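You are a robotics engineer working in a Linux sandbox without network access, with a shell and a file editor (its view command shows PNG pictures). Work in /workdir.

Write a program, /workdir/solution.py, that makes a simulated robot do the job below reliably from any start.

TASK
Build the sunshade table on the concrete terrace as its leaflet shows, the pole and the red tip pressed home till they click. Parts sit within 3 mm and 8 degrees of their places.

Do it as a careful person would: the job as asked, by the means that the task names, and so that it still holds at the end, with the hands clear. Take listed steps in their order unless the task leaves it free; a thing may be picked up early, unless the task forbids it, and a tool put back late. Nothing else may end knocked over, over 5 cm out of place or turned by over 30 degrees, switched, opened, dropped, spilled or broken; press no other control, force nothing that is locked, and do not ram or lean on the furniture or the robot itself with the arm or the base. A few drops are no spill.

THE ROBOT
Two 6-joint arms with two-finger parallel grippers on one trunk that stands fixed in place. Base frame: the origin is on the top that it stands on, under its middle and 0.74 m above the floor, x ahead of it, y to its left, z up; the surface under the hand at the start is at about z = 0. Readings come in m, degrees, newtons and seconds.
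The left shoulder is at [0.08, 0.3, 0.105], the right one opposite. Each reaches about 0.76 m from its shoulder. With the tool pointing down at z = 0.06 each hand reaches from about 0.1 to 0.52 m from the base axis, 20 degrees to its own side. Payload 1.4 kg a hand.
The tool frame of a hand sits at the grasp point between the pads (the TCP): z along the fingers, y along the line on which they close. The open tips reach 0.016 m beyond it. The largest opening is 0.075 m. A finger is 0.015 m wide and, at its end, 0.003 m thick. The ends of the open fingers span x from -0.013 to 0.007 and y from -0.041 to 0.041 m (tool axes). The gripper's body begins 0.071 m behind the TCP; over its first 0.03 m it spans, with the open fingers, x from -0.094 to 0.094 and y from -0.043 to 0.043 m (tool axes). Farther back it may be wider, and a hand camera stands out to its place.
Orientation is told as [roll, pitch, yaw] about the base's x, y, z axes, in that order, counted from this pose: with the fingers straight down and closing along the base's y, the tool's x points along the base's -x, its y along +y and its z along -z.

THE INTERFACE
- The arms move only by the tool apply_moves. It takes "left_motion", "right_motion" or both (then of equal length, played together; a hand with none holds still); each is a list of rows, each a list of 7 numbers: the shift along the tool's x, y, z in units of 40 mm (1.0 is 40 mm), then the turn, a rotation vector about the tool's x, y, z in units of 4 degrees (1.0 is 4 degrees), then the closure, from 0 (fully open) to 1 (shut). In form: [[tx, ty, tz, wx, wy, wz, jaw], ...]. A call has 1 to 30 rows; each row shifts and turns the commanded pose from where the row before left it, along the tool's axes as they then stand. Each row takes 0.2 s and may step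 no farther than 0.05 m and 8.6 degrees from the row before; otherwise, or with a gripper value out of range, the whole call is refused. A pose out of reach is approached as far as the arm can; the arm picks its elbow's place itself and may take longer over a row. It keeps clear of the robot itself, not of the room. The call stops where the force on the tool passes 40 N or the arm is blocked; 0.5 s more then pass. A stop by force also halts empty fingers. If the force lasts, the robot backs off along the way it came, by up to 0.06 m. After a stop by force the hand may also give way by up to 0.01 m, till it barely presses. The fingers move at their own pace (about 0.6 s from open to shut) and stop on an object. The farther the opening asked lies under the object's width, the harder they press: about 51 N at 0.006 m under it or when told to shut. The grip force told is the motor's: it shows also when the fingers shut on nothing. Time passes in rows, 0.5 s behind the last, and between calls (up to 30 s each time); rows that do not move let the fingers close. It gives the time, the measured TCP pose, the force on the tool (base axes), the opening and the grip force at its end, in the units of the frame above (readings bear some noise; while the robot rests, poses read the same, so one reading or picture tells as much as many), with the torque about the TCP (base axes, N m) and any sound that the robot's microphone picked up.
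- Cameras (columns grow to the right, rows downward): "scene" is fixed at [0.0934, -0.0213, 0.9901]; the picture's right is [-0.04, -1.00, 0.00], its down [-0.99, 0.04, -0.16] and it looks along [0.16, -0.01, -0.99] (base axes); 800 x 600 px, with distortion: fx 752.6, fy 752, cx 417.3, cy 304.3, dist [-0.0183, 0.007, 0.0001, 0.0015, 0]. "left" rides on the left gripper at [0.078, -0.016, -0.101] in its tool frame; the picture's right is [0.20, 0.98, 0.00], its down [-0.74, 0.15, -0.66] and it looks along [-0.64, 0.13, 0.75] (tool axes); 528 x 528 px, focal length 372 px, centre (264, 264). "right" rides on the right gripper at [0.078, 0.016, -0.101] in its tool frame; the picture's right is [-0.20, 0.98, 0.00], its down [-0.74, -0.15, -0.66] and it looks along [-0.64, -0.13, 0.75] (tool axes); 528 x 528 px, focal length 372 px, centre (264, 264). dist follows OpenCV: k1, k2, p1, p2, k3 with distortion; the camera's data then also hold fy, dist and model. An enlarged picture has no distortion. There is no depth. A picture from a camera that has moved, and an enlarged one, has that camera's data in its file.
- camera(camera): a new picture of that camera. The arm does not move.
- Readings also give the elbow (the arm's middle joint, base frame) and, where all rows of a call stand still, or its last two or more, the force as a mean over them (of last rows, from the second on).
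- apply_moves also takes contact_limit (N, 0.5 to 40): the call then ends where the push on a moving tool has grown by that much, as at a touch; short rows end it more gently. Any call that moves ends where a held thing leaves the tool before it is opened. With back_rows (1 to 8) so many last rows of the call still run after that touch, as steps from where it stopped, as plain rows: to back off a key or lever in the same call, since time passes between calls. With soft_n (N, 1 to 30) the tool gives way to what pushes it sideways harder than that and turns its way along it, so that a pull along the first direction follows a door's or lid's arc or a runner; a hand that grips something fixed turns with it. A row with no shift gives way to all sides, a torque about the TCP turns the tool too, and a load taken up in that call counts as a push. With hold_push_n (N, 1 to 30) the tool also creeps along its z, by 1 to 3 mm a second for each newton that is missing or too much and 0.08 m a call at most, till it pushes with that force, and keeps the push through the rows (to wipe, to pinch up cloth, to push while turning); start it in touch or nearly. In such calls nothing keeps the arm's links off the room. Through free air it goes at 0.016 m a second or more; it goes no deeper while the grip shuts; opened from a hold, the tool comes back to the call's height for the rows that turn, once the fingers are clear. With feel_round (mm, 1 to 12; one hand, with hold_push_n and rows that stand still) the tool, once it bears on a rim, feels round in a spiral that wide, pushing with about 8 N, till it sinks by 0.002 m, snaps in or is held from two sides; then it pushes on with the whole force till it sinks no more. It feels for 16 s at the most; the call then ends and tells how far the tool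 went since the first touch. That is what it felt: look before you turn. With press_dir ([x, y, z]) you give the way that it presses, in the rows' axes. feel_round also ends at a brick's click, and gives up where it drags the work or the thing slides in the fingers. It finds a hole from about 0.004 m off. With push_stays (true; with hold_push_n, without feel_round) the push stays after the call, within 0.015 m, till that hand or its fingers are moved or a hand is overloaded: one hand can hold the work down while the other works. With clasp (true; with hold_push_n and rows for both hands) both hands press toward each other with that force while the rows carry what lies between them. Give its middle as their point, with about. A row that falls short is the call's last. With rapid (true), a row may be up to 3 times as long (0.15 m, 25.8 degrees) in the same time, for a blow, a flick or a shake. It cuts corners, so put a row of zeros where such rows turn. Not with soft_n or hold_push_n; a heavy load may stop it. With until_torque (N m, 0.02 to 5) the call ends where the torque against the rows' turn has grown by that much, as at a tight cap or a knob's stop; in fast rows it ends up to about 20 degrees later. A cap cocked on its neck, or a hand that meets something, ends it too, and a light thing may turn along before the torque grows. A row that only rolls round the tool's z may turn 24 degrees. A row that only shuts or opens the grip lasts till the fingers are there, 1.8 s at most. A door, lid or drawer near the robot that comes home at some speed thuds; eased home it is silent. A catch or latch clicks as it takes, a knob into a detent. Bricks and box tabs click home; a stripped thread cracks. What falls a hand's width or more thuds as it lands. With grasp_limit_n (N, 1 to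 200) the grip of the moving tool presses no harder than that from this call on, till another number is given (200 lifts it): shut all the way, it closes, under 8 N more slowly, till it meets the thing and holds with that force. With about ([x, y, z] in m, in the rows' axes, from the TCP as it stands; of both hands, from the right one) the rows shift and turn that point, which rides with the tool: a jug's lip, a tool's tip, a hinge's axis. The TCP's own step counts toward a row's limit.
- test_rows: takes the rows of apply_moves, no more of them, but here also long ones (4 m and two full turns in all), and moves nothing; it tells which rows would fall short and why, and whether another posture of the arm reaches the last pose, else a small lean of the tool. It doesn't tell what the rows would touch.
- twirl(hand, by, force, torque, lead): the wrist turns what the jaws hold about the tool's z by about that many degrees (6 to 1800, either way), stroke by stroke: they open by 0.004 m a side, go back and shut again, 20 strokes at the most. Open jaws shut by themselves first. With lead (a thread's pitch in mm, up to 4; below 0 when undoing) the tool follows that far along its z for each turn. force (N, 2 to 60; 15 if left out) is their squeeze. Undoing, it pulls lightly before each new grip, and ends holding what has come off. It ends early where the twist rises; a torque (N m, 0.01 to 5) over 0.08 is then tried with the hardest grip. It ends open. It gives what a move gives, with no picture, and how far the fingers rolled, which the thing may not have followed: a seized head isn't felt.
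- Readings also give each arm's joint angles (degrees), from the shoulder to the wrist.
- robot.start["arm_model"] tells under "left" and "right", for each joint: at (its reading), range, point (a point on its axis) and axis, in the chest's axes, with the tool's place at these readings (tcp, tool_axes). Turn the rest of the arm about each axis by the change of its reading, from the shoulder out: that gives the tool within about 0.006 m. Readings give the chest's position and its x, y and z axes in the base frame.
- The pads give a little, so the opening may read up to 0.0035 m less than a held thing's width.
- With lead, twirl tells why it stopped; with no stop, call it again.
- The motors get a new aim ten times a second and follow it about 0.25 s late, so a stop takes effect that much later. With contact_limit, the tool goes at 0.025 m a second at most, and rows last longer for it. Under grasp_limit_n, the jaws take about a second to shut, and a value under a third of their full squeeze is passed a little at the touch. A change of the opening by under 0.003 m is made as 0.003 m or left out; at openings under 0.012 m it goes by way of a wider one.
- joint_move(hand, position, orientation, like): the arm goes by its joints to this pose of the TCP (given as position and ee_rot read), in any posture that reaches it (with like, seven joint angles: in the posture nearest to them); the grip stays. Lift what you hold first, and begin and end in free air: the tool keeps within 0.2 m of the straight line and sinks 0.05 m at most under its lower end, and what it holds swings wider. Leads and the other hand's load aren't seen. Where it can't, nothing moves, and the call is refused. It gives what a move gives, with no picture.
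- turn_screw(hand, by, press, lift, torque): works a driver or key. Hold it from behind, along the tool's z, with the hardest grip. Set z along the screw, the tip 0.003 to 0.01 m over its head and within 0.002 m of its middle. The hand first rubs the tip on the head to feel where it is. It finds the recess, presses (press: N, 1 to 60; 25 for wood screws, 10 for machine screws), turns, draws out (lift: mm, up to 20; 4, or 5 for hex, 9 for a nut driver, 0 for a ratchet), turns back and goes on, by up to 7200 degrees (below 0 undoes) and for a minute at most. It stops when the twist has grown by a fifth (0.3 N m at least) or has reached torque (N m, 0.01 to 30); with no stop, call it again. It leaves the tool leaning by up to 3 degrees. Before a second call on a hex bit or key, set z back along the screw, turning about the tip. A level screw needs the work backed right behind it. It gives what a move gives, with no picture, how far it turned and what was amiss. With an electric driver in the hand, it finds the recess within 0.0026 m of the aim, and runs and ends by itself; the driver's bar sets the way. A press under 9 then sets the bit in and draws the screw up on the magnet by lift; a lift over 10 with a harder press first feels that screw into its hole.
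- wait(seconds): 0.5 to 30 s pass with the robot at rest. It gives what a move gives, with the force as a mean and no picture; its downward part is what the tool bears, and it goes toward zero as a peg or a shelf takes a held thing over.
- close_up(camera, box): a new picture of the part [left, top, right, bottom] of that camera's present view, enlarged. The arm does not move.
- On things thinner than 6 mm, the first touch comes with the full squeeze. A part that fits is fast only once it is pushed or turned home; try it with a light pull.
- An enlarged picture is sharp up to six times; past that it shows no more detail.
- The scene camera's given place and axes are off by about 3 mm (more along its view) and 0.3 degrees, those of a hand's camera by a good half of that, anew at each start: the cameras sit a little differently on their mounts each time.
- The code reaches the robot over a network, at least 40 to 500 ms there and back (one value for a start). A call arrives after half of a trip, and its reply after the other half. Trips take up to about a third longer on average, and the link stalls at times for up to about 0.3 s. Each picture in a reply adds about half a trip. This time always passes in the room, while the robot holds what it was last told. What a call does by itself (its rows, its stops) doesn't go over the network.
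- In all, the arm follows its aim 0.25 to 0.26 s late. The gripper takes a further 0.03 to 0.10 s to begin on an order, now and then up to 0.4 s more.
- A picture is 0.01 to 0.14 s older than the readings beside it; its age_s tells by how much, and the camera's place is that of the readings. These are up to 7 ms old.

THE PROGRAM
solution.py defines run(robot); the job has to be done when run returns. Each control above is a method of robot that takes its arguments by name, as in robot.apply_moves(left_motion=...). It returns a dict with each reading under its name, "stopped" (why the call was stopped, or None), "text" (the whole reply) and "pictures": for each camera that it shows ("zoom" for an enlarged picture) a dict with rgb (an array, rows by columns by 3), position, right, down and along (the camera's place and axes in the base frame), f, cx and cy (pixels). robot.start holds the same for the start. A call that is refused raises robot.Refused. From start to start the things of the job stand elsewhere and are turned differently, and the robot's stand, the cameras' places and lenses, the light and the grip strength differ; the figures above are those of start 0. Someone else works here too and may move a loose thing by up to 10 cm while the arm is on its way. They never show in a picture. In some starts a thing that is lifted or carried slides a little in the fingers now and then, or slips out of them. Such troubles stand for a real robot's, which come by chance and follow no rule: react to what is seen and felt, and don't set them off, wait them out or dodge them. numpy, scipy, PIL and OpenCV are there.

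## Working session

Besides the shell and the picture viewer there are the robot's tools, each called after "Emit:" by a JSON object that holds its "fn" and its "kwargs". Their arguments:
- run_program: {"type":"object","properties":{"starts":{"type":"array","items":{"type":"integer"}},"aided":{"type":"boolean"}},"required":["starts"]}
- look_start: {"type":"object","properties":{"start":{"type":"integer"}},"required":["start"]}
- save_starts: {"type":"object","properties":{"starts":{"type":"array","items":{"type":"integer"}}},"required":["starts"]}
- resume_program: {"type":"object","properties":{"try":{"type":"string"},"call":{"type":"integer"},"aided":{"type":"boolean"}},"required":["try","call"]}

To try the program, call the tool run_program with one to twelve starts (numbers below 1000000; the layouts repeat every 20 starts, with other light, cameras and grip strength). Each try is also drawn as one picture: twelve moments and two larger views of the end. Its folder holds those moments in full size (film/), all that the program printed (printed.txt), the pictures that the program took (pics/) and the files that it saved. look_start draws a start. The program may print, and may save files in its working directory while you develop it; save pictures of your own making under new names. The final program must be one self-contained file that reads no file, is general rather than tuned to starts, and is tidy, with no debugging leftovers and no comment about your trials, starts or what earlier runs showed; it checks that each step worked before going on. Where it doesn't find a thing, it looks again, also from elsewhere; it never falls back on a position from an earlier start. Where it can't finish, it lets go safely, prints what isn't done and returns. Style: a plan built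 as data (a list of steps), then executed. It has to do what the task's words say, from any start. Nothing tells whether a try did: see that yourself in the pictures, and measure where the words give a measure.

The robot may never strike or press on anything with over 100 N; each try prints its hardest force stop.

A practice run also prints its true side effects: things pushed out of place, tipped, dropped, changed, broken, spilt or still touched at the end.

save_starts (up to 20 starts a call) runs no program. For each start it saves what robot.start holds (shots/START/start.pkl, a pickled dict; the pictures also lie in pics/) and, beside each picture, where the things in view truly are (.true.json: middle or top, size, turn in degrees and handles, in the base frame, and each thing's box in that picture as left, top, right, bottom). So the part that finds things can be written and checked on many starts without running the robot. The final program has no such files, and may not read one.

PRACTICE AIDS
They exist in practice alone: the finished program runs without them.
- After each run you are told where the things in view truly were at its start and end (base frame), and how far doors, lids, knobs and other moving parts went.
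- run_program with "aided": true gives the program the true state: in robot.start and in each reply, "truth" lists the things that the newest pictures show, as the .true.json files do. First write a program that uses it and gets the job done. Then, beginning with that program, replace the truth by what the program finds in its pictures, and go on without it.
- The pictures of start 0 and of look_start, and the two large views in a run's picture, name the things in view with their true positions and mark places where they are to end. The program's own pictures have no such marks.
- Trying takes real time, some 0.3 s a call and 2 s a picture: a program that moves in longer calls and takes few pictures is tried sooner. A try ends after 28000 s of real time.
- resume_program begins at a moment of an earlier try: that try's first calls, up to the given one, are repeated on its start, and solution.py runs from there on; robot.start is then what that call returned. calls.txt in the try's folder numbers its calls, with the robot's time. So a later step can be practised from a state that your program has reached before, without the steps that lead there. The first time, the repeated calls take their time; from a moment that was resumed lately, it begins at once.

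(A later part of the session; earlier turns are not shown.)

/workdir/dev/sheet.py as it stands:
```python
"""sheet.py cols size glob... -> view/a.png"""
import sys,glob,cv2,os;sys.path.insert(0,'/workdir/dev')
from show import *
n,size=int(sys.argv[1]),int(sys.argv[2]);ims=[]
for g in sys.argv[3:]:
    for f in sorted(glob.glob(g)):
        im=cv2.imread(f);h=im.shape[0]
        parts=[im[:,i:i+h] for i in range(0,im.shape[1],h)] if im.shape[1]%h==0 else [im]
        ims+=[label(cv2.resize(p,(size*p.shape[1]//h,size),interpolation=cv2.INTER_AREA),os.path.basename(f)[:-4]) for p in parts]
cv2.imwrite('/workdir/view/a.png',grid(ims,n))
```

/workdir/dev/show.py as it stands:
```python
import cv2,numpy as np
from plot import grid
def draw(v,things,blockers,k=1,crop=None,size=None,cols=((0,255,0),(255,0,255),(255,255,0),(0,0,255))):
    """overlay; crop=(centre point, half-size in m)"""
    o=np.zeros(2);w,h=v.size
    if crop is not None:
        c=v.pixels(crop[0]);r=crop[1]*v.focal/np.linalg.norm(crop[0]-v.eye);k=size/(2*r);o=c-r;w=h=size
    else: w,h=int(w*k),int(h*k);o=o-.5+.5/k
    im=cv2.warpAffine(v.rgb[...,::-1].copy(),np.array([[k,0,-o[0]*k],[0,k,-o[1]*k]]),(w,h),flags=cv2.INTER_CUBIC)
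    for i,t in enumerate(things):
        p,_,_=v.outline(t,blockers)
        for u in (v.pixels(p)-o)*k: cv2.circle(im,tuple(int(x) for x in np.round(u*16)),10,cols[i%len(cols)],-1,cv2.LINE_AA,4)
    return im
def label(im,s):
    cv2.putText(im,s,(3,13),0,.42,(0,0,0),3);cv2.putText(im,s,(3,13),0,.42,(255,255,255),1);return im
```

```bash
cd /workdir; cat src/70_grasp.py src/75_sight.py
```

```text
# ---------------------------------------------------------------- choosing grasps
# A grasp is the tool's pose in the part's frame.  A round part looks the same after a turn about its axis,
# so a grasp stands for all its turns, and the turn is chosen anew for picking up and for putting down.

TILTS = np.arange(-180, 180, 7.5) * DEG
DROPS = np.array([60, 45, 32, 22, 14, 7, 0]) * MM
HOVER = 12 * MM
PRESS_LEVER = 140 * MM
SPREADS = np.array([20, 11, 6]) * MM
CARES = 1, 0.5, 0.15
Grasps = namedtuple('Grasps', 'poses cost')
Pick = namedtuple('Pick', 'cost part arm part_pose tool spread stop', defaults=(None,) * 6)


def grasps_of(kind):
    """All grasps at which only the pads meet the part."""
    hold, tilt, turns = combine(range(len(kind.holds)), TILTS, np.arange(0, kind.period, 10) * DEG)
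    height, depth = np.array(kind.holds)[hold].T * MM
    poses = shift(z=height) @ spin(turns) @ pose(about(1, np.pi - tilt)) @ shift(z=-depth)
    body, gaps = Thing('part', kind.shape, np.eye(4)), []
    for grasp in poses:
        finger = FINGER + [0, grip_width(kind.shape, grasp) / 2 + 2.5 * MM, 0, 0]
        balls = np.vstack([PALM, finger, finger * [1, -1, 1, 1]])
        gaps.append(body.gap(carry(grasp, balls[:, :3])[None], balls[:, 3], NIMBLE[-len(balls):])[0])
    keep = np.array(gaps) > 5 * MM
    return Grasps(poses[keep], 0.8 * hold[keep] + (8 * MM / np.array(gaps)[keep]) ** 2)


def grip_width(shape, grasp):
    """A shape's width where the fingers meet it."""
    return shape.width((grasp @ PADS)[..., 2, 3].clip(2 * MM, shape.height - 2 * MM))


def leverage(arm, q):
    """The lever on the soft wrist joints of a push straight down."""
    frames = arm.frames(q)
    return norm(frames[-1][..., :2, 3] - frames[2][..., :2, 3])


class Planner:
    """Finds the hand and the grasp that bring a part from where it is to where it should be.

    whim is how much chance has a say, so that another attempt goes another way.
    care is the share of the usual margins that is kept; it is less where nothing else will do.
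    """

    def __init__(self, bench):
        self.bench, self.room, self.whim, self.care = bench, bench.room, 0, 1
        self.grasps = {part: grasps_of(part.kind) for part in self.room.parts}

    def headroom(self, part, frame, tool):
        """How far a tool has to rise to have its fingers clear of a part at a pose, and the part off the pole."""
        rise = np.maximum(carry(frame, part.shape.skin)[:, 2].max() - tool[..., 2, 3] + 28 * MM, 30 * MM)
        threaded = part.kind is not POLE and norm((frame - self.bench.terrace.pose)[:2, 3]) < 6 * MM
        return np.maximum(rise, POLE_TOP + HOVER - frame[2, 3]) if threaded else rise

    def turned(self, part, frame, grasps):
        return frame @ spin(np.arange(0, 360, part.kind.period) * DEG) @ grasps[:, None]

    def strain(self, arm, part, frame, tools, rises, spread):
        """The cost of each tool pose at each rise over a part at a pose; infinite from where it can't be reached.

        spread is how much wider than the part the fingers have to open.
        """
        cost = np.full((len(rises), *tools.shape[:2]), np.inf)
        care = self.care
        live = (care * abs(tools[..., 2, 1]) < 0.2) & (tools[..., 2, 2] < 0.35)
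        widths = np.round(grip_width(part.shape, inverse(frame) @ tools), 3)
        close = [thing for thing in self.room.things() if thing.name in SURFACES or thing in self.bench.built()]
        for level, rise in enumerate(rises):
            q = arm.solve(shift(z=rise) @ tools)
            live &= arm.chain.usable(q, care) & (q[..., 2] > (12 + 20 * care) * DEG)
            for width in np.unique(widths[live]):
                these = live & (widths == width)
                gap = self.room.gap(arm, q[these], min(width + spread, JAW), np.zeros((0, 3)), [part], close)
                live[these] = gap > care * 5 * MM
                cost[level][these] = (10 * MM / gap.clip(1 * MM)) ** 2
            awkward = (q[..., 4] / (45 * DEG)) ** 2 + (8 * DEG / arm.chain.slack(q).clip(DEG)) ** 2
            awkward += sum(20 * np.exp(-(norm((q - stop) * LEVER) / 0.07) ** 2) for stop in arm.stops)
            cost[level] = np.where(live, cost[level] + awkward, np.inf)
        return np.maximum.accumulate(cost)

    def on_table(self, arm, part, frame, grasps, spread=SPREADS[0], press=False):
        """For each grasp: the cost and the tool's pose at its best turn, with the part at rest at a pose."""
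        tools = self.turned(part, frame, grasps)
        rise = self.headroom(part, frame, tools)
        cost = self.strain(arm, part, frame, tools, [rise, rise / 2, 0], spread)[-1]
        if press:
            cost += (leverage(arm, arm.solve(tools)) / (20 * MM)) ** 2
        else:
            cost += (np.arccos(np.clip(-tools[..., 2, 2], -1, 1)) / (40 * DEG)) ** 2
        return cost.min(1), tools[range(len(tools)), cost.argmin(1)]

    def on_seat(self, arm, part, step, grasps):
        """For each grasp: the cost, and the tool's pose where it lets the part go at or over its seat."""
        seat = self.bench.terrace.pose @ seat_of(step)
        tools = self.turned(part, seat, grasps)
        travel = (step.mouth - step.seat[1]) * MM
        drops = DROPS[DROPS < travel - 10 * MM] if step.on_pole and not step.press else np.zeros(1)
        rises = [self.headroom(part, seat, tools), *np.arange(travel, drops[0], -25 * MM), *drops]
        cost = self.strain(arm, part, seat, tools, rises, 12 * MM)[-len(drops):] + drops[:, None, None] / (12 * MM)
        if step.press:
            cost += (leverage(arm, arm.solve(tools)) / (30 * MM)) ** 2
        if step.on_pole and part.shape.radius < 10 * MM:  # the hand's camera should see the pole beside the part
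            cost += 4 * (unit(carry(grasps, arm.mount[None, :3, 3]))[..., 2] > 0.85)
        cost = cost.swapaxes(0, 1).reshape(len(grasps), -1)
        drop, turns = np.unravel_index(cost.argmin(1), (len(drops), tools.shape[1]))
        return cost.min(1), shift(z=drops[drop]) @ tools[range(len(tools)), turns]

    def pick(self, part, frame, afterwards, spreads=SPREADS, press=False):
        """The best way to pick a part up at a pose, given each arm's cost of what follows with each grasp."""
        grasps, best = self.grasps[part], Pick(np.inf)
        for narrow, spread in enumerate(spreads):
            for end in ends_of(part, frame) if best.cost > 4 * narrow + 2 else ():
                for arm, later in afterwards.items():
                    keep = np.isfinite(later)
                    if keep.any():
                        cost, tools = self.on_table(arm, part, end, grasps.poses[keep], spread, press)
                        cost += later[keep] + grasps.cost[keep] + 4 * narrow
                        cost += self.whim * (self.room.random.random(len(cost)) + self.room.random.random())
                        if cost.min() < best.cost:
                            best = Pick(cost.min(), part, arm, end, tools[cost.argmin()], spread)
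        return best

    def free_places(self, part, near):
        """Poses on the table or the board at which the part may be left, nearest to a point first."""
        spots = np.transpose(combine(np.arange(0.2, 0.5, 0.02), np.arange(-0.36, 0.37, 0.02), 0.0))
        room = 0.5 * part.size + 8 * MM
        rim = room * about(2, np.arange(8) * np.pi / 4)[:, :, 0]
        levels = np.array([[self.bench.ground(spot + to) for to in rim] for spot in spots])
        spots[:, 2] = levels[:, 0]
        gaps = np.min([thing.gap(spots[:, None] + 5 * MM * EZ, room) for thing in self.room.things()
                       if thing is not part and thing.name not in ('table', 'board')], 0)
        order = np.argsort(norm(spots - near) - 3 * gaps.clip(0, 40 * MM))
        chosen = []
        for i in order[((np.ptp(levels, axis=1) == 0) & (gaps > 10 * MM))[order]]:
            if all(norm(spots[i] - spot) > 0.09 for spot in chosen):
                chosen.append(spots[i])
        return pose(place=np.array(chosen).reshape(-1, 3))

    def stopovers(self, part):
        """Poses at which a part may be laid down for a while."""
        frames = part.resting()
        frames = frames[frames[:, 2, 2] > -0.5][::1 if len(part.kind.leans) == 1 else 3]
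        frames = [frame for place in self.free_places(part, part.middle)[:4] for frame in place @ frames]
        return frames + [self.bench.held_by_board(POLE)] * (part.kind is POLE)

    def drop_off(self, arm, wanted):
        """A pose for the held part at rest, the one wanted if possible, and the lift over it at which to let go."""
        part, grasp = arm.held, inverse(arm.in_hand)[None]
        for frames in [] if wanted is None else [wanted], self.stopovers(part):
            for lift, self.care in zip(shift(z=np.array([0, 2, 5, 12, 30]) * MM), (0.4, 0.3, 0.2, 0.1, 0.1)):
                options = [self.on_table(arm, part, lift @ frame, grasp, SPREADS[1]) for frame in frames]
                cost, tools = min(options, key=lambda option: option[0][0], default=([np.inf], None))
                if np.isfinite(cost[0]):
                    return inverse(lift) @ tools[0] @ arm.in_hand, lift
        raise Trouble('there is no room to put the %s down' % part.name)

    def release(self, arm, step):
        """The pose at or over its seat at which the held part is to be let go."""
        for self.care in 0.4, 0.05:
            cost, tools = self.on_seat(arm, arm.held, step, inverse(arm.in_hand)[None])
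            if np.isfinite(cost[0]):
                return tools[0] @ arm.in_hand
        raise Trouble('the %s sits badly in the fingers' % arm.held.name)

    def plan_press(self, part):
        """The pick of a part in its seat from which a hand can push best."""
        anyhow = {arm: np.zeros(len(self.grasps[part].poses)) for arm in self.room.arms}
        for self.care in CARES:
            best = self.pick(part, part.pose, anyhow, press=True)
            if best.arm:
                return best
        raise Trouble('no hand reaches the %s from above' % part.name)

    def plan(self, parts, step):
        """The best pick of one of some parts for a step."""
        for self.care in CARES:
            best = min((self.way_for(part, step) for part in parts), key=lambda pick: pick.cost)
            if best.arm:
                return best
        for part in parts:
            part.pose = None
        raise Trouble('no grasp reaches the %s' % step.kind.name)

    def way_for(self, part, step):
        """The best pick of a part; its stop, if it has one, is a pose to lay the part down at on the way."""
        grasps = self.grasps[part].poses
        seated = {arm: self.on_seat(arm, part, step, grasps)[0] for arm in self.room.arms}
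        best = self.pick(part, part.pose, seated)
        log('plan', part.name, best.arm and best.arm.hand, '%.1f' % best.cost)  #D
        for frame in self.stopovers(part) if best.cost > 12 else ():
            onward = 4 + self.pick(part, frame, seated, SPREADS[:1]).cost
            if onward < best.cost - 1:
                first = self.pick(part, part.pose, {arm: onward + self.on_table(arm, part, frame, grasps)[0]
                                                    for arm in self.room.arms})
                if first.cost < best.cost:
                    best = first._replace(stop=frame)
                    log('  via', frame[:3, 3] / MM, frame[:3, 2], first.arm.hand, '%.1f, onward %.1f' % (first.cost, onward))  #D
            if best.cost < 12:
                break
        return best


def seat_of(step):
    return shift(0, *np.array(step.seat) * MM) @ spin(-90 * DEG)


def ends_of(part, frame):
    """A part's pose and, if both its ends are alike, the same with its ends swapped."""
    swapped = frame @ shift(z=part.shape.height) @ pose(about(1, np.pi))
    return [end for end in (frame, swapped) if end[2, 2] > -0.5] if part.kind.two_way else [frame]


# ---------------------------------------------------------------- looking closely

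# Ever larger slips in the fingers: step of the swing in degrees, spans of the slide in mm, and how unlikely it is.
SLIPS = (0, (4, 1, 0), 0), (1.5, (6, 1, 0), 0.1), (4, (12, 1, 9), 0.13), (9, (18, 1, 18), 0.16)


def plane_lattice(view, step, reach):
    return lattice(step, (reach, reach, 0), view.pose[:3, :3])


def swung(frame, pads, step):
    """A held part's pose, swung between the pads by up to eight steps either way."""
    return pads @ pose(about(1, np.unique(np.arange(-8, 9) * step))) @ inverse(pads) @ frame


def upright(off):
    """Whether a pose in a seat's frame stands on the seat's axis."""
    return norm(off[:2, 3]) < 2.5 * MM and norm(off[:2, 2]) < 6 * DEG


def misturn(off, kind):
    return abs(wrap(heading(off[:, 0]), kind.period * DEG)) if kind.period > 10 else 0.0


def seated(off, kind):
    return upright(off) and abs(off[2, 3]) < 2.5 * MM and misturn(off, kind) < 5.5 * DEG


class Gauge:
    """Measures parts with the hands' cameras: in the fingers, and against their seats."""

    def __init__(self, bench, finder):
        self.bench, self.room, self.finder = bench, bench.room, finder

    def before_grip(self, arm, part):
        """Fits a part that lies under the open hand; tells whether it is still about where it was."""
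        view = arm.look(part.middle, part.size + 45 * MM)
        centre = pose(place=part.middle)
        swings = np.arange(-12, 13, 3) * DEG if part.pose[2, 2] < 0.7 or part.kind.period > 10 else np.zeros(1)
        self.finder.refine(view, part, centre @ spin(swings) @ inverse(centre) @ part.pose, 10 * MM)
        snap('before ' + part.name, [view], [part], self.room.blockers(), (part.middle, 0.5 * part.size + 0.015))  #D
        log('  relook', (part.middle - centre[:3, 3]) / MM)  #D
        return self.finder.borne_out([view], part, 0.45)

    def in_fingers(self, arm):
        """Fits the held part in its hand's picture with the least slip that explains it, and gives that view."""
        part, fits = arm.held, []
        view, blockers = arm.look(part.middle, part.size + 50 * MM), self.finder.others(part)
        pads, expected = arm.tool @ PADS, part.pose
        before = arm.in_hand  #D
        aside = unit(np.cross(pads[:3, 1], pads[:3, 3] - view.eye))
        axes = np.c_[aside, pads[:3, 1], np.cross(aside, pads[:3, 1])]
        for swing, spans, handicap in SLIPS:
            shifts = lattice(1 * MM, np.array(spans) * MM, axes)
            part.pose = search([view], [part], swung(expected, pads, swing * DEG), shifts, blockers)[0][1]
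            plays = [play([part], pads, (2, 1, 2), (1, 0.4 + swing, 1)), *part.leeway(0, 0)]
            fit([view], [part], plays, self.room.blockers())
            fits.append((self.finder.borne_out([view], part, 0.45) - handicap, part.pose))
            if fits[-1][0] > 0.72:
                break
        merit, part.pose = max(fits, key=lambda entry: entry[0])
        snap('held ' + part.name, [view], [part], self.room.blockers(), (part.middle, 0.5 * part.size + 0.015))  #D
        if merit <= 0:
            part.pose = expected
            raise Trouble('the %s is not seen in the fingers' % part.name)
        arm.hold(part)
        d = inverse(PADS) @ arm.in_hand @ inverse(before) @ PADS  #D
        log('  in hand', d[:3, 3] / MM, turn_of(d[:3, :3]) / DEG, 'width %.1f' % (arm.width / MM))  #D
        return view

    def landmarks(self, step):
        """What a step's part is lined up with: the terrace and its stools, or the pole and what sits high on it."""
        if not step.on_pole:
            return [self.bench.terrace, *self.bench.built()]
        return [part for part in self.bench.built() if part.seat[2, 3] + part.shape.height > POLE_TOP - 50 * MM]

    def register(self, view, marks, riders=(), reach=9 * MM):
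        """Shifts a view, and things that ride with its camera, till it shows landmarks in their places."""
        blockers = [thing for thing in self.room.blockers() if thing not in marks]
        if sum(len(view.outline(mark, blockers + marks)[0]) for mark in marks) < 30:
            return False
        found = search([view], marks, [marks[0].pose], plane_lattice(view, 0.6 * MM, reach), blockers)[0][1]
        for item in view, *riders:
            item.pose = marks[0].pose @ inverse(found) @ item.pose
        return True

    def outlooks(self, arm, point, subjects, partner=None):
        """Postures in which the arm's camera sees things round a point from the side: angles, bearings, merits."""
        q, cameras = self.room.outlooks(arm, point, (0.18, 0.45), 20 * MM, partner)
        rays = cameras[:, :3, 3] - point
        rise = unit(rays)[:, 2]
        merit = np.clip(1.25 - 1.3 * abs(rise - (0.2 if point[2] > 0.1 else 0.45)), 0, 1) * (1.2 - norm(rays))
        for thing in subjects:
            marks = carry(thing.pose, thing.shape.fixed_edges[:, :3] if thing.name in SURFACES else thing.shape.skin)
            marks = marks[np.argsort(norm(marks - point))[:max(100, len(marks) // 3)]]
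            marks = marks[::1 + len(marks) // 25]
            blockers = [b for b in self.room.things() if b is not thing and b.gap(point[None, None], 0, limit=1) < 0.2]
            for i in np.flatnonzero(merit > 0.3):
                hidden = [b.hides(cameras[i, :3, 3], marks) for b in blockers + [self.room.other(arm).body()]]
                merit[i] *= np.sqrt(1 - np.any(hidden, 0).mean())
        return q, heading(rays), merit * (merit > 0.3)

    def line_up(self, arm, step, path):
        """Measures the held part against its seat from two sides; path is what the arm will pass through."""
        part, helper, marks = arm.held, self.room.other(arm), self.landmarks(step)
        landmark = marks[0]
        mouth = carry(self.bench.terrace.pose, np.array([[0, step.seat[0] * MM, POLE_TOP if step.on_pole else DECK]]))[0]
        centre, span = mouth + 15 * MM * EZ, max(2 * part.shape.radius + 40 * MM, 90 * MM if step.on_pole else 130 * MM)
        own = self.in_fingers(arm)
        views, good = [own], []
        if self.register(own, marks, [part], 4.5 * MM):
            arm.trust(own)
        q, bearings, merit = self.outlooks(helper, mouth, [part, landmark], path)
        for count in range(4):
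            taken = [heading(view.eye - mouth) for view in good or views[:self.shows(own, landmark)]]
            if not merit.any():
                break
            sides = abs(np.sin(bearings[:, None] - (np.array(taken) if taken else bearings))) * (1 if taken else merit)
            best = np.argmax(merit * (0.05 + np.minimum(sides.max(1), 0.9)))
            self.room.travel(helper, q[best])
            merit = merit * np.where(abs(wrap(bearings - bearings[best])) < 8 * DEG, 0.5, 1)
            views.append(helper.look(centre, span))
            self.register(views[-1], marks)
            self.locate(arm, views[-1])
            own.pose = arm.tool @ arm.mount
            self.register(own, [part, *marks], reach=6 * MM)
            pivot = pose(place=mouth)
            plays = [play([part], arm.tool @ PADS, 1, 1.5), play([own, part], pivot, 3, 0.4)]
            plays += [play([view], pivot, 2, 0.3) for view in views[1:]]
            plays += [loose for mark in marks[1:] for loose in mark.leeway(0.3, 1)]
            fit(views, [part, *marks], plays, self.room.blockers())
            arm.trust(own)
            arm.hold(part)
            helper.trust(views[-1])
            good = [view for view in views if self.shows(view, landmark) and self.shows(view, part)]
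            ways = np.array([heading(view.eye - mouth) for view in good])
            snap('line ' + part.name, views, [part, *marks], self.room.blockers(), (centre, span / 2))  #D
            log('  line up', (part.pose[:3, 3] - mouth) / MM, 'tilt', part.pose[:2, 2] / DEG, 'drift', (arm.drift @ pivot - pivot)[:3, 3] / MM, 'ways', ways / DEG, [[round(100 * support([v], t, self.room.blockers())[0]) for t in (part, landmark)] for v in views])  #D
            if len(good) > 1 and abs(np.sin(ways[:, None] - ways)).max() > 0.62 - 0.08 * count:
                return
        raise Trouble('the %s and its seat are not seen from two sides' % part.name)

    def locate(self, arm, view):
        """Finds the held part in the other hand's view: the hand may be a little off, the part swung in its fingers."""
        part, pads = arm.held, arm.tool @ PADS
        step, expected = 1.5 * MM / part.size, part.pose
        found = search([view], [part], swung(expected, pads, step), plane_lattice(view, 0.6 * MM, 10 * MM),
                       self.finder.others(part))
        log('  scores', [(round(turn_of(pads[:3, :3].T @ f[:3, :3] @ expected[:3, :3].T @ pads[:3, :3])[1] / step), round(1000 * s)) for s, f in found[:17]])  #D
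        part.pose = max(found, key=lambda entry: entry[0] - 0.003 * norm(entry[1][:3, 2] - expected[:3, 2]) / step)[1]
        arm.drift = pose(place=(part.pose @ inverse(expected) @ pads - pads)[:3, 3]) @ arm.drift

    def shows(self, view, thing):
        edges, _, seen = support([view], thing, self.room.blockers())
        return bool(edges > 0.45 and edges * seen > 14)

    def measure(self, arm, part, step, rises):
        """Fits a part near its present pose in one picture; gives its pose in its seat's frame, or None."""
        low = carry(part.pose, np.array([[0, 0, min(part.shape.height / 2, 30 * MM)]]))[0]
        view = arm.look(low, max(2 * part.shape.radius + 40 * MM, 130 * MM))
        marks = [self.bench.terrace, *self.bench.built()]
        self.register(view, self.landmarks(step) if low[2] > 0.09 else marks)
        swings = np.arange(-20, 20, 2.5) * DEG if part.kind.period > 10 else np.zeros(1)
        aside = unit(np.cross(view.eye - low, EZ))
        shifts = lattice(0.6 * MM, (4 * MM, 0, rises), np.c_[aside, np.cross(EZ, aside), EZ])
        part.pose = search([view], [part], part.pose @ spin(swings), shifts, self.finder.others(part))[0][1]
        fit([view], [part, *marks], [*part.leeway((0.7, 0.7, 3), 1.5), play([view], pose(place=low), 1.5, 0.3)], self.room.blockers())
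        snap('measure ' + part.name, [view], [part, *marks], self.room.blockers(), (low, 0.065))  #D
        off = inverse(self.bench.terrace.pose @ seat_of(step)) @ part.pose
        log('  measured', off[:3, 3] / MM, 'tilt', off[:2, 2] / DEG, 'turn %.1f' % (wrap(heading(off[:, 0]), part.kind.period * DEG) / DEG))  #D
        return off if self.finder.borne_out([view], part, 0.45) else None

    def turned_canopies(self):
        """The canopies on the pole that the scene camera shows turned out of their places, from below."""
        turned = []
        for step, part in zip(PLAN, self.bench.built()):
            if part.kind.period > 10:
                view, expected = self.bench.look(part.middle, part.size), part.pose
                self.finder.refine(view, part, expected @ spin(np.arange(-20, 20, 2) * DEG), 4 * MM)
                off = inverse(self.bench.terrace.pose @ seat_of(step)) @ part.pose
                snap('review ' + part.name, [view], [part], self.room.blockers())  #D
                log('  review', part.name, off[:3, 3] / MM, 'turn %.1f' % (misturn(off, part.kind) / DEG))  #D
                if self.finder.borne_out([view], part, 0.6) and misturn(off, part.kind) > 6.5 * DEG:
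                    turned.append(part)
                else:
                    part.pose = expected
        return turned

    def inspect(self, part, step):
        """Looks at a part that was let go at its seat, from up to three sides; gives what measure gives."""
        guess, point = part.pose, carry(part.pose, np.array([[0, 0, min(part.shape.height / 2, 30 * MM)]]))[0]
        sides = [(merit, arm, q, bearing) for arm in self.room.arms
                 for q, bearing, merit in zip(*self.outlooks(arm, point, [part]))]
        for _ in range(3):
            sides = [side for side in sides if side[0] and self.room.gap(side[1], side[2][None])[0] > 18 * MM]
            if sides:
                _, arm, q, bearing = max(sides, key=lambda side: side[0] - 0.3 * norm((side[2] - side[1].q) * LEVER))
                self.room.travel(arm, q)
                off = self.measure(arm, part, step, 15 * MM)
                if off is not None:
                    return off
                part.pose, sides = guess, [side for side in sides if abs(wrap(side[3] - bearing)) > 25 * DEG]
        return None
```

```bash
cd /workdir; cat /tmp/a.txt /tmp/b.txt | tail -20; ps aux | grep snapshot | head; ls runs/021_start*/state 2>/dev/null | head -150 | tr '\n' ' '; cat dev/t32.py; cat dev/snapshot.py; df -h /workdir | tail -1
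```

```text
agent     6700  0.0  0.0   4320  2668 ?        S    02:54   0:00 grep snapshot
runs/021_start12/state: 0067_attempt.pkl 0080_before_grip.pkl 0093_in_fingers.pkl 0094_insert.pkl 0096_in_fingers.pkl 0096_line_up.pkl 0129_measure.pkl 0145_measure.pkl 0146_attempt.pkl 0153_before_grip.pkl 0167_in_fingers.pkl 0168_insert.pkl 0170_in_fingers.pkl 0170_line_up.pkl 0207_measure.pkl 0219_measure.pkl 0221_attempt.pkl 0227_before_grip.pkl 0240_in_fingers.pkl 0241_insert.pkl 0244_in_fingers.pkl 0244_line_up.pkl 0275_measure.pkl 0294_attempt.pkl 0300_before_grip.pkl 0313_in_fingers.pkl 0314_insert.pkl 0320_in_fingers.pkl 0320_line_up.pkl 0345_measure.pkl 0384_measure.pkl 0385_attempt.pkl 0391_before_grip.pkl 0406_in_fingers.pkl 0407_insert.pkl 0409_in_fingers.pkl 0409_line_up.pkl 0441_measure.pkl 0468_measure.pkl 0469_attempt.pkl 0475_before_grip.pkl 0488_in_fingers.pkl 0489_insert.pkl 0491_in_fingers.pkl 0491_line_up.pkl 0522_measure.pkl 0552_measure.pkl 0553_attempt.pkl 0559_before_grip.pkl 0572_in_fingers.pkl 0573_insert.pkl 0577_in_fingers.pkl 0577_line_up.pkl  runs/021_start15/state: 0067_attempt.pkl 0081_before_grip.pkl 0101_in_fingers.pkl 0102_insert.pkl 0104_in_fingers.pkl 0104_line_up.pkl 0135_measure.pkl 0147_measure.pkl 0148_attempt.pkl 0157_before_grip.pkl 0170_in_fingers.pkl 0172_in_fingers.pkl 0197_before_grip.pkl 0209_in_fingers.pkl 0211_insert.pkl 0213_in_fingers.pkl 0213_line_up.pkl 0253_measure.pkl 0270_measure.pkl 0271_attempt.pkl 0280_before_grip.pkl 0290_in_fingers.pkl 0291_insert.pkl 0294_in_fingers.pkl 0294_line_up.pkl 0318_measure.pkl 0338_attempt.pkl 0347_before_grip.pkl 0362_in_fingers.pkl 0363_insert.pkl 0366_in_fingers.pkl 0366_line_up.pkl 0392_measure.pkl 0425_measure.pkl 0426_attempt.pkl 0435_before_grip.pkl 0447_in_fingers.pkl 0448_insert.pkl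 0453_attempt.pkl 0525_attempt.pkl 0591_attempt.pkl 0658_attempt.pkl 0726_attempt.pkl 0793_attempt.pkl 0860_attempt.pkl  runs/021_start17/state: 0070_attempt.pkl 0151_before_grip.pkl 0161_in_fingers.pkl 0162_insert.pkl 0164_in_fingers.pkl 0164_line_up.pkl 0196_measure.pkl 0210_measure.pkl 0212_attempt.pkl 0222_before_grip.pkl 0241_in_fingers.pkl 0243_in_fingers.pkl 0263_before_grip.pkl 0280_in_fingers.pkl 0281_insert.pkl 0283_in_fingers.pkl 0283_line_up.pkl 0339_measure.pkl 0351_measure.pkl 0352_attempt.pkl 0359_before_grip.pkl 0369_in_fingers.pkl 0370_insert.pkl 0372_in_fingers.pkl 0372_line_up.pkl 0412_measure.pkl 0430_attempt.pkl 0439_before_grip.pkl 0455_in_fingers.pkl 0457_insert.pkl 0459_in_fingers.pkl 0459_line_up.pkl 0485_measure.pkl 0530_measure.pkl 0532_attempt.pkl 0541_before_grip.pkl 0556_in_fingers.pkl 0558_insert.pkl 0561_in_fingers.pkl 0561_line_up.pkl 0594_measure.pkl 0620_measure.pkl 0621_attempt.pkl 0631_before_grip.pkl 0644_in_fingers.pkl 0646_insert.pkl 0653_in_fingers.pkl """line_up on snapshots, with the recorded views, against the truth"""
import sys,glob,os;sys.path.insert(0,'dev')
import lib,snapshot
from lib import *
from replay import Replay,End
V=os.environ.get('V');DEV['out']='view'
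if not V: lib.log=lambda *a:None
if not os.environ.get('SNAP'): lib.snap=lambda *a:None
only=os.environ.get('ONLY','all')
def tilt(p): return np.arccos(np.clip(p[2,2],-1,1))/DEG
def job(run,f,rp):
    rp.i=i=int(os.path.basename(f)[:4]);DEV['calls'][:]=[(0,0,{})]*i
    b,(arm,step,path)=snapshot.restore(lib,f,rp);p=arm.held
    if only!='all' and p.name not in only: return
    helper=b.room.other(arm);n=[0]
    def travel(a,goal):
        k=0
        while rp.calls[rp.i][0]=='apply_moves' and helper.hand+'_motion' in rp.calls[rp.i][1]:
            a.drift=np.eye(4);a.note(tool_reading(rp.calls[rp.i][2],a.hand));rp.i+=1;k+=1
        if rp.calls[rp.i][0]!='close_up' or rp.calls[rp.i][1]['camera']!=helper.hand: raise Trouble('wants another view')
        n[0]+=1
    b.room.travel=travel;b.gauge.outlooks=lambda *a:(np.zeros((9,6)),np.arange(9.),np.ones(9))
    tr=[t for t in rp.calls[i][2]['truth'] if t['name']==TRUE_NAMES.get(p.name,p.name)]
    tr=min(tr,key=lambda t:norm(t['centre']-p.middle)) if tr else {'tilt':np.nan,'centre':np.full(3,np.nan)}
    ter=[t for c in rp.calls[:i] for t in c[2].get('truth') or [] if t['name']=='concrete terrace'][-1]
    off=np.r_[b.bench.terrace.pose[:2,3]-ter['centre'][:2],0];t0=tilt(p.pose);msg=''
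    try: b.gauge.line_up(arm,step,path)
    except Trouble as e: msg=str(e)
    e=(p.middle-tr['centre']-off)/MM
    bad=abs(tilt(p.pose)-tr['tilt'])>2 or abs(e).max()>1.8
    print(run[-11:],i,p.name,'prior %.1f fit %.1f true %.0f'%(t0,tilt(p.pose),tr['tilt']),'err',e,'views',n[0],msg,'<<<<' if bad else '',flush=True)
if __name__=='__main__':
  for run in sys.argv[1:]:
    run,_,at=run.partition(':');rp=Replay(run)
    for f in sorted(glob.glob(run+'/state/*%s_line_up.pkl'%at)): job(run,f,rp)
"""snapshot.py RUN...: replays a try with its own source and pickles the builder at chosen moments into RUN/state/"""
import sys,os,pickle,importlib.util,io
sys.path.insert(0,'/workdir/dev')
from replay import *
def constants(m):
    c={}
    for k,v in vars(m).items():
        if k.isupper() and isinstance(v,(m.Box,m.Lathe,m.Kind)): c[k]=v
        if isinstance(v,m.Kind): c[k+'.shape']=v.shape
    for i,s in enumerate(m.PLAN): c['PLAN%d'%i]=s
    return c
def dump(m,obj,path):
    ids={id(v):k for k,v in constants(m).items()}
    class P(pickle.Pickler):
        def persistent_id(s,o):
            if isinstance(o,m.Recorder): return 'robot'
            if isinstance(o,type) and o.__module__==m.__name__: return 'class '+o.__name__
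            if isinstance(o,m.View): o.maps={}
            return ids.get(id(o))
    with open(path,'wb') as f: P(f,2).dump(obj)
def restore(m,path,robot):
    c=constants(m)
    class U(pickle.Unpickler):
        def persistent_load(s,k): return robot if k=='robot' else getattr(m,k[6:]) if k.startswith('class ') else c[k]
    return U(open(path,'rb')).load()
if __name__=='__main__':
  for run in sys.argv[1:]:
    spec=importlib.util.spec_from_file_location('old',run+'/solution.py');m=importlib.util.module_from_spec(spec);sys.modules['old']=m;spec.loader.exec_module(m)
    m.log=m.trace=m.snap=lambda *a:None;m.DEV['out']='/tmp';os.makedirs(run+'/state',exist_ok=True);B=[]
    def hook(cls,name):
        f=getattr(cls,name)
        def g(self,*a):
            if name=='attempt': B[:]=[self]
            scene=B[0].bench.scene;tone=scene.tone;rgb=scene.rgb;scene.tone=scene.rgb=None
            dump(m,(B[0],a),'%s/state/%04d_%s.pkl'%(run,len(m.DEV['calls']),name));scene.tone,scene.rgb=tone,rgb
            return f(self,*a)
        setattr(cls,name,g)
    hook(m.Builder,'attempt');hook(m.Builder,'insert');hook(m.Gauge,'in_fingers');hook(m.Gauge,'line_up');hook(m.Gauge,'measure');hook(m.Gauge,'before_grip')
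    try: m.plain_run(m.Recorder(Replay(run)))
    except End as e: print(e)
    print(run,len(m.DEV['calls']),flush=True)
/dev/vda        252G  7.9G   74G  10% /
```

```bash
cd /workdir; cat dev/hooks.py; cat dev/t31.py; cat dev/en.py; cat dev/tr.py; cat build.py
```

```text
# ---------------------------------------------------------------- development hooks
import pickle, time, os, traceback
np.set_printoptions(precision=1, suppress=True, linewidth=220)
DEV = dict(calls=[], snaps=0, t0=time.time(), out='.')
def log(*a):
    with open(DEV['out'] + '/log.txt', 'a') as f: print('[%d %.0fs]' % (len(DEV['calls']), time.process_time()), *a, file=f)
    if DEV['out'] != '.': print('[%d]' % len(DEV['calls']), *a)
def overlay(v, things, blockers, crop=None, size=420):
    o = np.zeros(2); w, h = v.size; k = 1
    if crop is not None:
        c = v.pixels(crop[0]); r = crop[1] * v.focal / norm(crop[0] - v.eye); k = size / (2 * r); o = c - r; w = h = size
    im = cv2.warpAffine(v.rgb[..., ::-1].copy(), np.array([[k, 0, -o[0] * k], [0, k, -o[1] * k]]), (int(w), int(h)), flags=cv2.INTER_CUBIC)
    for i, t in enumerate(things):
        for u in (v.pixels(v.outline(t, blockers)[0]) - o) * k:
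            cv2.circle(im, tuple(int(x) for x in np.round(u * 16)), 8, ((0, 255, 0), (255, 255, 0), (255, 0, 255))[min(i, 2)], -1, cv2.LINE_AA, 4)
    return im
def snap(tag, views, things, blockers, crop=None):
    ims = [overlay(v, things, blockers, crop) for v in views]; h = max(i.shape[0] for i in ims)
    os.makedirs(DEV['out'] + '/snap', exist_ok=True)
    cv2.imwrite('%s/snap/%04d_%s.jpg' % (DEV['out'], len(DEV['calls']), tag.replace(' ', '_')), np.hstack([np.pad(i, ((0, h - i.shape[0]), (0, 0), (0, 0))) for i in ims]), [1, 92])
class Recorder:
    def __init__(s, robot):
        s.robot, s.start, s.Refused = robot, robot.start, robot.Refused
    def __getattr__(s, name):
        def call(**k):
            r = getattr(s.robot, name)(**k)
            keep = dict(r)
            keep['pictures'] = {c: dict(p, rgb=cv2.imencode('.png', np.asarray(p['rgb']))[1]) for c, p in r.get('pictures', {}).items()}
            if DEV['out'] == '.':
                with open('rec.pkl', 'ab') as f: pickle.dump((name, k, keep), f)
            DEV['calls'].append((name, k, dict(keep, pictures={})))
            for t in r.get('truth') or []:
                if t['name'] in ('concrete terrace',): DEV['ter'] = t
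            return r
        return call
plain_run = run
def run(robot):
    rec = Recorder(robot); pickle.dump(robot.start, open('rec.pkl', 'wb')); cv2.setNumThreads(1)
    try: plain_run(rec)
    except Exception: print(traceback.format_exc()[-900:]); log(traceback.format_exc())
TRACE = []
def trace(*a):
    with open(DEV['out'] + '/trace.txt', 'a') as f: print('[%d]' % len(DEV['calls']), *a, file=f)
def heard(reply):
    extra = [l for l in reply['text'].splitlines() if not l.startswith(('t:', 'left_', 'right_', 'chest', 'stops so far')) and 'joints allow' not in l]
    if extra or reply['stopped']: log('TEXT', extra, reply['stopped'])
TRUE_NAMES = {'stool': 'toy stool', 'short blue sleeve': 'short paper sleeve', 'long pink sleeve': 'long paper sleeve', 'red tip': 'sunshade tip'}
def compare(bench, part):
    if part.pose is None: return log('  MISSING', part.name)
    rel = carry(inverse(bench.terrace.pose), part.middle[None])[0] / MM
    tr = DEV['calls'][-1][2].get('truth') if DEV['calls'] else None
    DEV['ter'] = ([t for t in tr or [] if t['name'] == 'concrete terrace'] or [DEV.get('ter')])[0]
    c = [t for t in tr or [] if t['name'] == TRUE_NAMES.get(part.name, part.name)]
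    msg = ''
    if c and DEV['ter']:
        off = np.r_[bench.terrace.pose[:2, 3] - DEV['ter']['centre'][:2], 0]
        t = min(c, key=lambda t: norm(t['centre'] + off - part.middle)); msg = 'err %s true tilt %s' % ((part.middle - t['centre'] - off) / MM, t['tilt'])
    log('  at', part.name, rel, 'tilt %.1f' % (np.arccos(np.clip(part.pose[2, 2], -1, 1)) / DEG), msg)
def true_seat(part):
    c = [t for t in DEV['calls'][-1][2].get('truth') or [] if t['name'] == TRUE_NAMES.get(part.name, part.name)]
    if c and DEV.get('ter'):
        t = min(c, key=lambda t: norm(t['centre'] - part.middle))
        log('  TRUE', part.name, (np.array(t['centre']) - np.r_[DEV['ter']['centre'][:2], 0]) / MM, {k: t[k] for k in t if k in ('tilt', 'turn', 'yaw')}, 'terrace', np.array(DEV['ter']['centre']) / MM, {k: DEV['ter'][k] for k in DEV['ter'] if k in ('tilt', 'turn', 'yaw')})
import sys;sys.path.insert(0,'dev')
from t19 import *
import lib;lib.log=lambda *a:None
b=bench(17);b.choose_rests()
for a in b.arms: a.q=b.rests[a][0]
parts=b.room.parts
for p,st in zip(parts[:-1],PLAN): p.seat=seat_of(st);p.pose=b.terrace.pose@p.seat
p=parts[-1];p.pose=b.terrace.pose@shift(-.1207,.2715,.007)@spin(-162*DEG)@pose(about(1,91*DEG))@shift(z=-.0105)
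print(p.middle,p.pose[:3,2],[a.chain.foot for a in b.arms])
pl=Planner(b);G=pl.grasps[p].poses;tools=pl.turned(p,p.pose,G).reshape(-1,4,4)
for care in CARES:
  for arm in b.arms:
    live=(care*abs(tools[:,2,1])<.2)&(tools[:,2,2]<.35);q=arm.solve(tools)
    u=live&arm.chain.usable(q,care);e=u&(q[:,2]>(12+20*care)*DEG)
    print(care,arm.hand,live.sum(),u.sum(),e.sum(),end=' ')
    if e.any():
        close=[t for t in b.room.things() if t.name in SURFACES]
        g=b.room.gap(arm,q[e],.025,np.zeros((0,3)),[p],close);i=g.argmax();print('gap',np.sort(g)[::-1][:5]/MM,(g>care*5*MM).sum(),q[e][i]/DEG,end=' ')
        c,r=arm.balls(q[e][i][None],.025);print([(t.name,round(t.gap(c,r)[0]/MM)) for t in b.room.things()+b.room.bounds if t.gap(c,r)[0]<.02],end='')
        for rise in .03,.04: 
            q2=arm.solve(shift(z=rise)@tools[e]);print(' up',(arm.chain.usable(q2,care)&(g>care*5*MM)).sum(),end='')
    print()
import sys,re,numpy as np
from collections import defaultdict
D=defaultdict(list)
for run in sys.argv[1:]:
    L=open(run+'/log.txt').read().splitlines();w=0
    for i,l in enumerate(L):
        if '=====' in l: step=l.split('===== ')[1].strip()
        if 'line up' in l: lu=l;w=0
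        if 'wriggled' in l: w+=1
        if 'entered' in l:
            sup=re.findall(r'\[(\d+), (\d+)\]',lu);s=L[i-1].split()
            D[step].append('%s:%s w%d m%s%s'%(run.split('start')[1],','.join(a for a,b in sup[1:]),w,s[-3][1:] ,'!' if 'TROUBLE' in L[i+1] else ''))
for k,v in D.items(): print(k,'\n   ',' | '.join(v))
"""tr.py run name a b: true place of a thing beside the readings"""
import sys;sys.path.insert(0,'dev')
from replay import *
np.set_printoptions(precision=1,suppress=True,linewidth=200)
st,calls=load(sys.argv[1])
for i in range(int(sys.argv[3]),int(sys.argv[4])):
    n,k,r=calls[i];t=[t for t in r.get('truth') or [] if sys.argv[2] in t['name']]
    h=[x for x in k if 'motion' in x]
    s='%d %s'%(i+1,n[:5])
    if h:
        h=h[0][:-7];s+=' %s %d %s %s F%s'%(h[0],len(k[h+'_motion']),np.array(r[h+'_position'])*1e3,np.delete(r[h+'_joint angles'],2),np.array(r[h+'_wrist_force']))
    else: s+=' '+k.get('camera','')
    print(s,*[('T',[round(x*1e3) for x in t['centre']],t['tilt']) for t in t])
import glob,sys,re
mode=sys.argv[1] if len(sys.argv)>1 else 'dev'
extra=sys.argv[2:]
files=sorted(glob.glob('/workdir/src/*.py'))
src=''.join(open(f).read() for f in files)
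if mode=='final':
    src=''.join(l for l in src.splitlines(True) if not l.rstrip().endswith('#D')).rstrip()+'\n'
else:
    src+=''.join(open(f).read() for f in extra)+open('/workdir/dev/hooks.py').read()
open('/workdir/solution.py' if mode!='lib' else '/workdir/dev/lib.py','w').write(src)
compile(src,'solution','exec');print(mode,len(src.splitlines()),'lines')
```

```bash
cd /workdir; python3 dev/en.py runs/021_start*; ls runs/021_start2/snap | grep -i measure
```

```text
stool into the left well 
    0:83 w0 m.81 | 1:85 w0 m.83 | 12:74 w0 m.73 | 14:73 w0 m.90 | 15:84 w0 m.85 | 17:93 w0 m.81 | 18:61 w0 m.69 | 19:84 w0 m.70 | 2:78 w0 m.74 | 5:75 w0 m.70 | 6:84 w0 m.80 | 8:53 w0 m.86
stool into the right well 
    0:65 w0 m.68 | 1:86 w0 m.55 | 12:80 w0 m.89 | 14:87 w0 m.81 | 15:76,95,73 w0 m.93 | 17:46,45,60 w0 m.77 | 18:84 w0 m.68 | 19:77 w0 m.83 | 2:91 w0 m.84 | 5:65 w0 m.65 | 6:93 w0 m.88 | 8:92 w0 m.76
pole into the terrace 
    0:59,67,92 w0 m.00 | 1:100 w0 m.99 | 12:55,49,43 w0 m.30 | 14:88 w0 m.00 | 15:100 w0 m.00 | 17:91 w0 m.00 | 18:100 w0 m.00 | 19:100 w0 m.00 | 2:64 w0 m.00 | 5:31,89 w0 m.00! | 5:100,100 w0 m.00 | 6:50 w3 m.30 | 8:65 w0 m.00
short sleeve onto the pole 
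    0:93 w0 m.91 | 1:88 w0 m.96 | 12:95 w0 m.95 | 14:92 w0 m.92 | 15:96 w0 m.94 | 17:96 w1 m.90 | 18:89 w0 m.92 | 19:91 w0 m.91 | 2:92 w0 m.94 | 5:92 w0 m.90 | 8:82 w0 m.87
table top onto the pole 
    0:33,18,97,90 w0 m.99 | 1:92 w0 m.97 | 12:96 w0 m.99 | 14:53,100 w0 m.00 | 17:92,95 w1 m.85 | 18:99,89 w0 m.97 | 19:90,100 w0 m.99 | 2:100,87 w0 m.94 | 5:98 w0 m.94 | 8:96,100 w0 m.00
long sleeve onto the pole 
    0:88,91,95 w0 m.85 | 1:95 w0 m.90 | 12:100 w0 m.95 | 14:98 w0 m.94 | 17:69 w0 m.79 | 18:97,97 w0 m.97 | 19:98 w0 m.91 | 2:99 w0 m.95 | 5:95 w0 m.93 | 8:97 w0 m.87
large canopy onto the pole 
    0:90,72 w0 m.76 | 1:79,89 w0 m.77 | 12:84,94 w0 m.95 | 14:83,91 w2 m.33 | 14:53,88 w0 m.67 | 17:74,72 w0 m.80 | 18:89,73 w0 m.70 | 19:85,91 w0 m.80 | 2:79,92 w0 m.73 | 5:80,73 w2 m.65 | 8:75,91 w1 m.88
small canopy onto the pole 
    1:93,94 w0 m.87 | 12:88 w0 m.82 | 14:92,82 w0 m.84 | 17:82 w0 m.83 | 18:87,81 w0 m.80 | 19:92,90 w0 m.88 | 2:79,73 w0 m.69 | 5:89,78 w0 m.81 | 8:88,87 w0 m.82
red tip onto the pole 
    1:73 w1 m.76 | 12:49 w0 m.64 | 14:75 w1 m.73 | 18:67 w0 m.82! | 18:52 w2 m.58! | 18:76 w0 m.67! | 18:39,38,30,61 w0 m.49 | 18:80 w0 m.76! | 18:79 w0 m.72 | 19:73 w0 m.74 | 2:48,93 w1 m.91 | 5:88,84 w0 m.79 | 8:77 w1 m.81
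0155_measure_stool.jpg
0168_measure_stool.jpg
0230_measure_stool.jpg
0241_measure_stool.jpg
0300_measure_bamboo_pole.jpg
0371_measure_short_blue_sleeve.jpg
0410_measure_short_blue_sleeve.jpg
0455_measure_round_table_top.jpg
0482_measure_round_table_top.jpg
0531_measure_long_pink_sleeve.jpg
0562_measure_long_pink_sleeve.jpg
0624_measure_large_canopy.jpg
0641_measure_large_canopy.jpg
0689_measure_small_canopy.jpg
0703_measure_small_canopy.jpg
0819_measure_red_tip.jpg
```

```bash
cd /workdir; python3 dev/sheet.py 4 400 'runs/021_start[0-9]/snap/*measure_bamboo*' 'runs/021_start1[24]/snap/*measure_bamboo*' 'runs/021_start14/snap/*measure_round*'; grep -h -B2 -A2 "entered" runs/021_start2/log.txt | sed -n 12,20p
```

```text
--
[300 119s]   measured [ 0.4 -0.   5.6] tilt [0.1 0.5] turn 0.0
[300 119s]   support bamboo pole 1.00 0.67 115
[300 119s]   entered, left 1.0
[310 119s] TEXT ['heard: snap'] None
[316 119s]   lowered, left 1.0 drop 0 lever 32
--
[371 128s]   measured [ -0.9   0.1 126.5] tilt [0.5 0.2] turn 0.4
[371 128s]   support short blue sleeve 0.94 0.56 48
```

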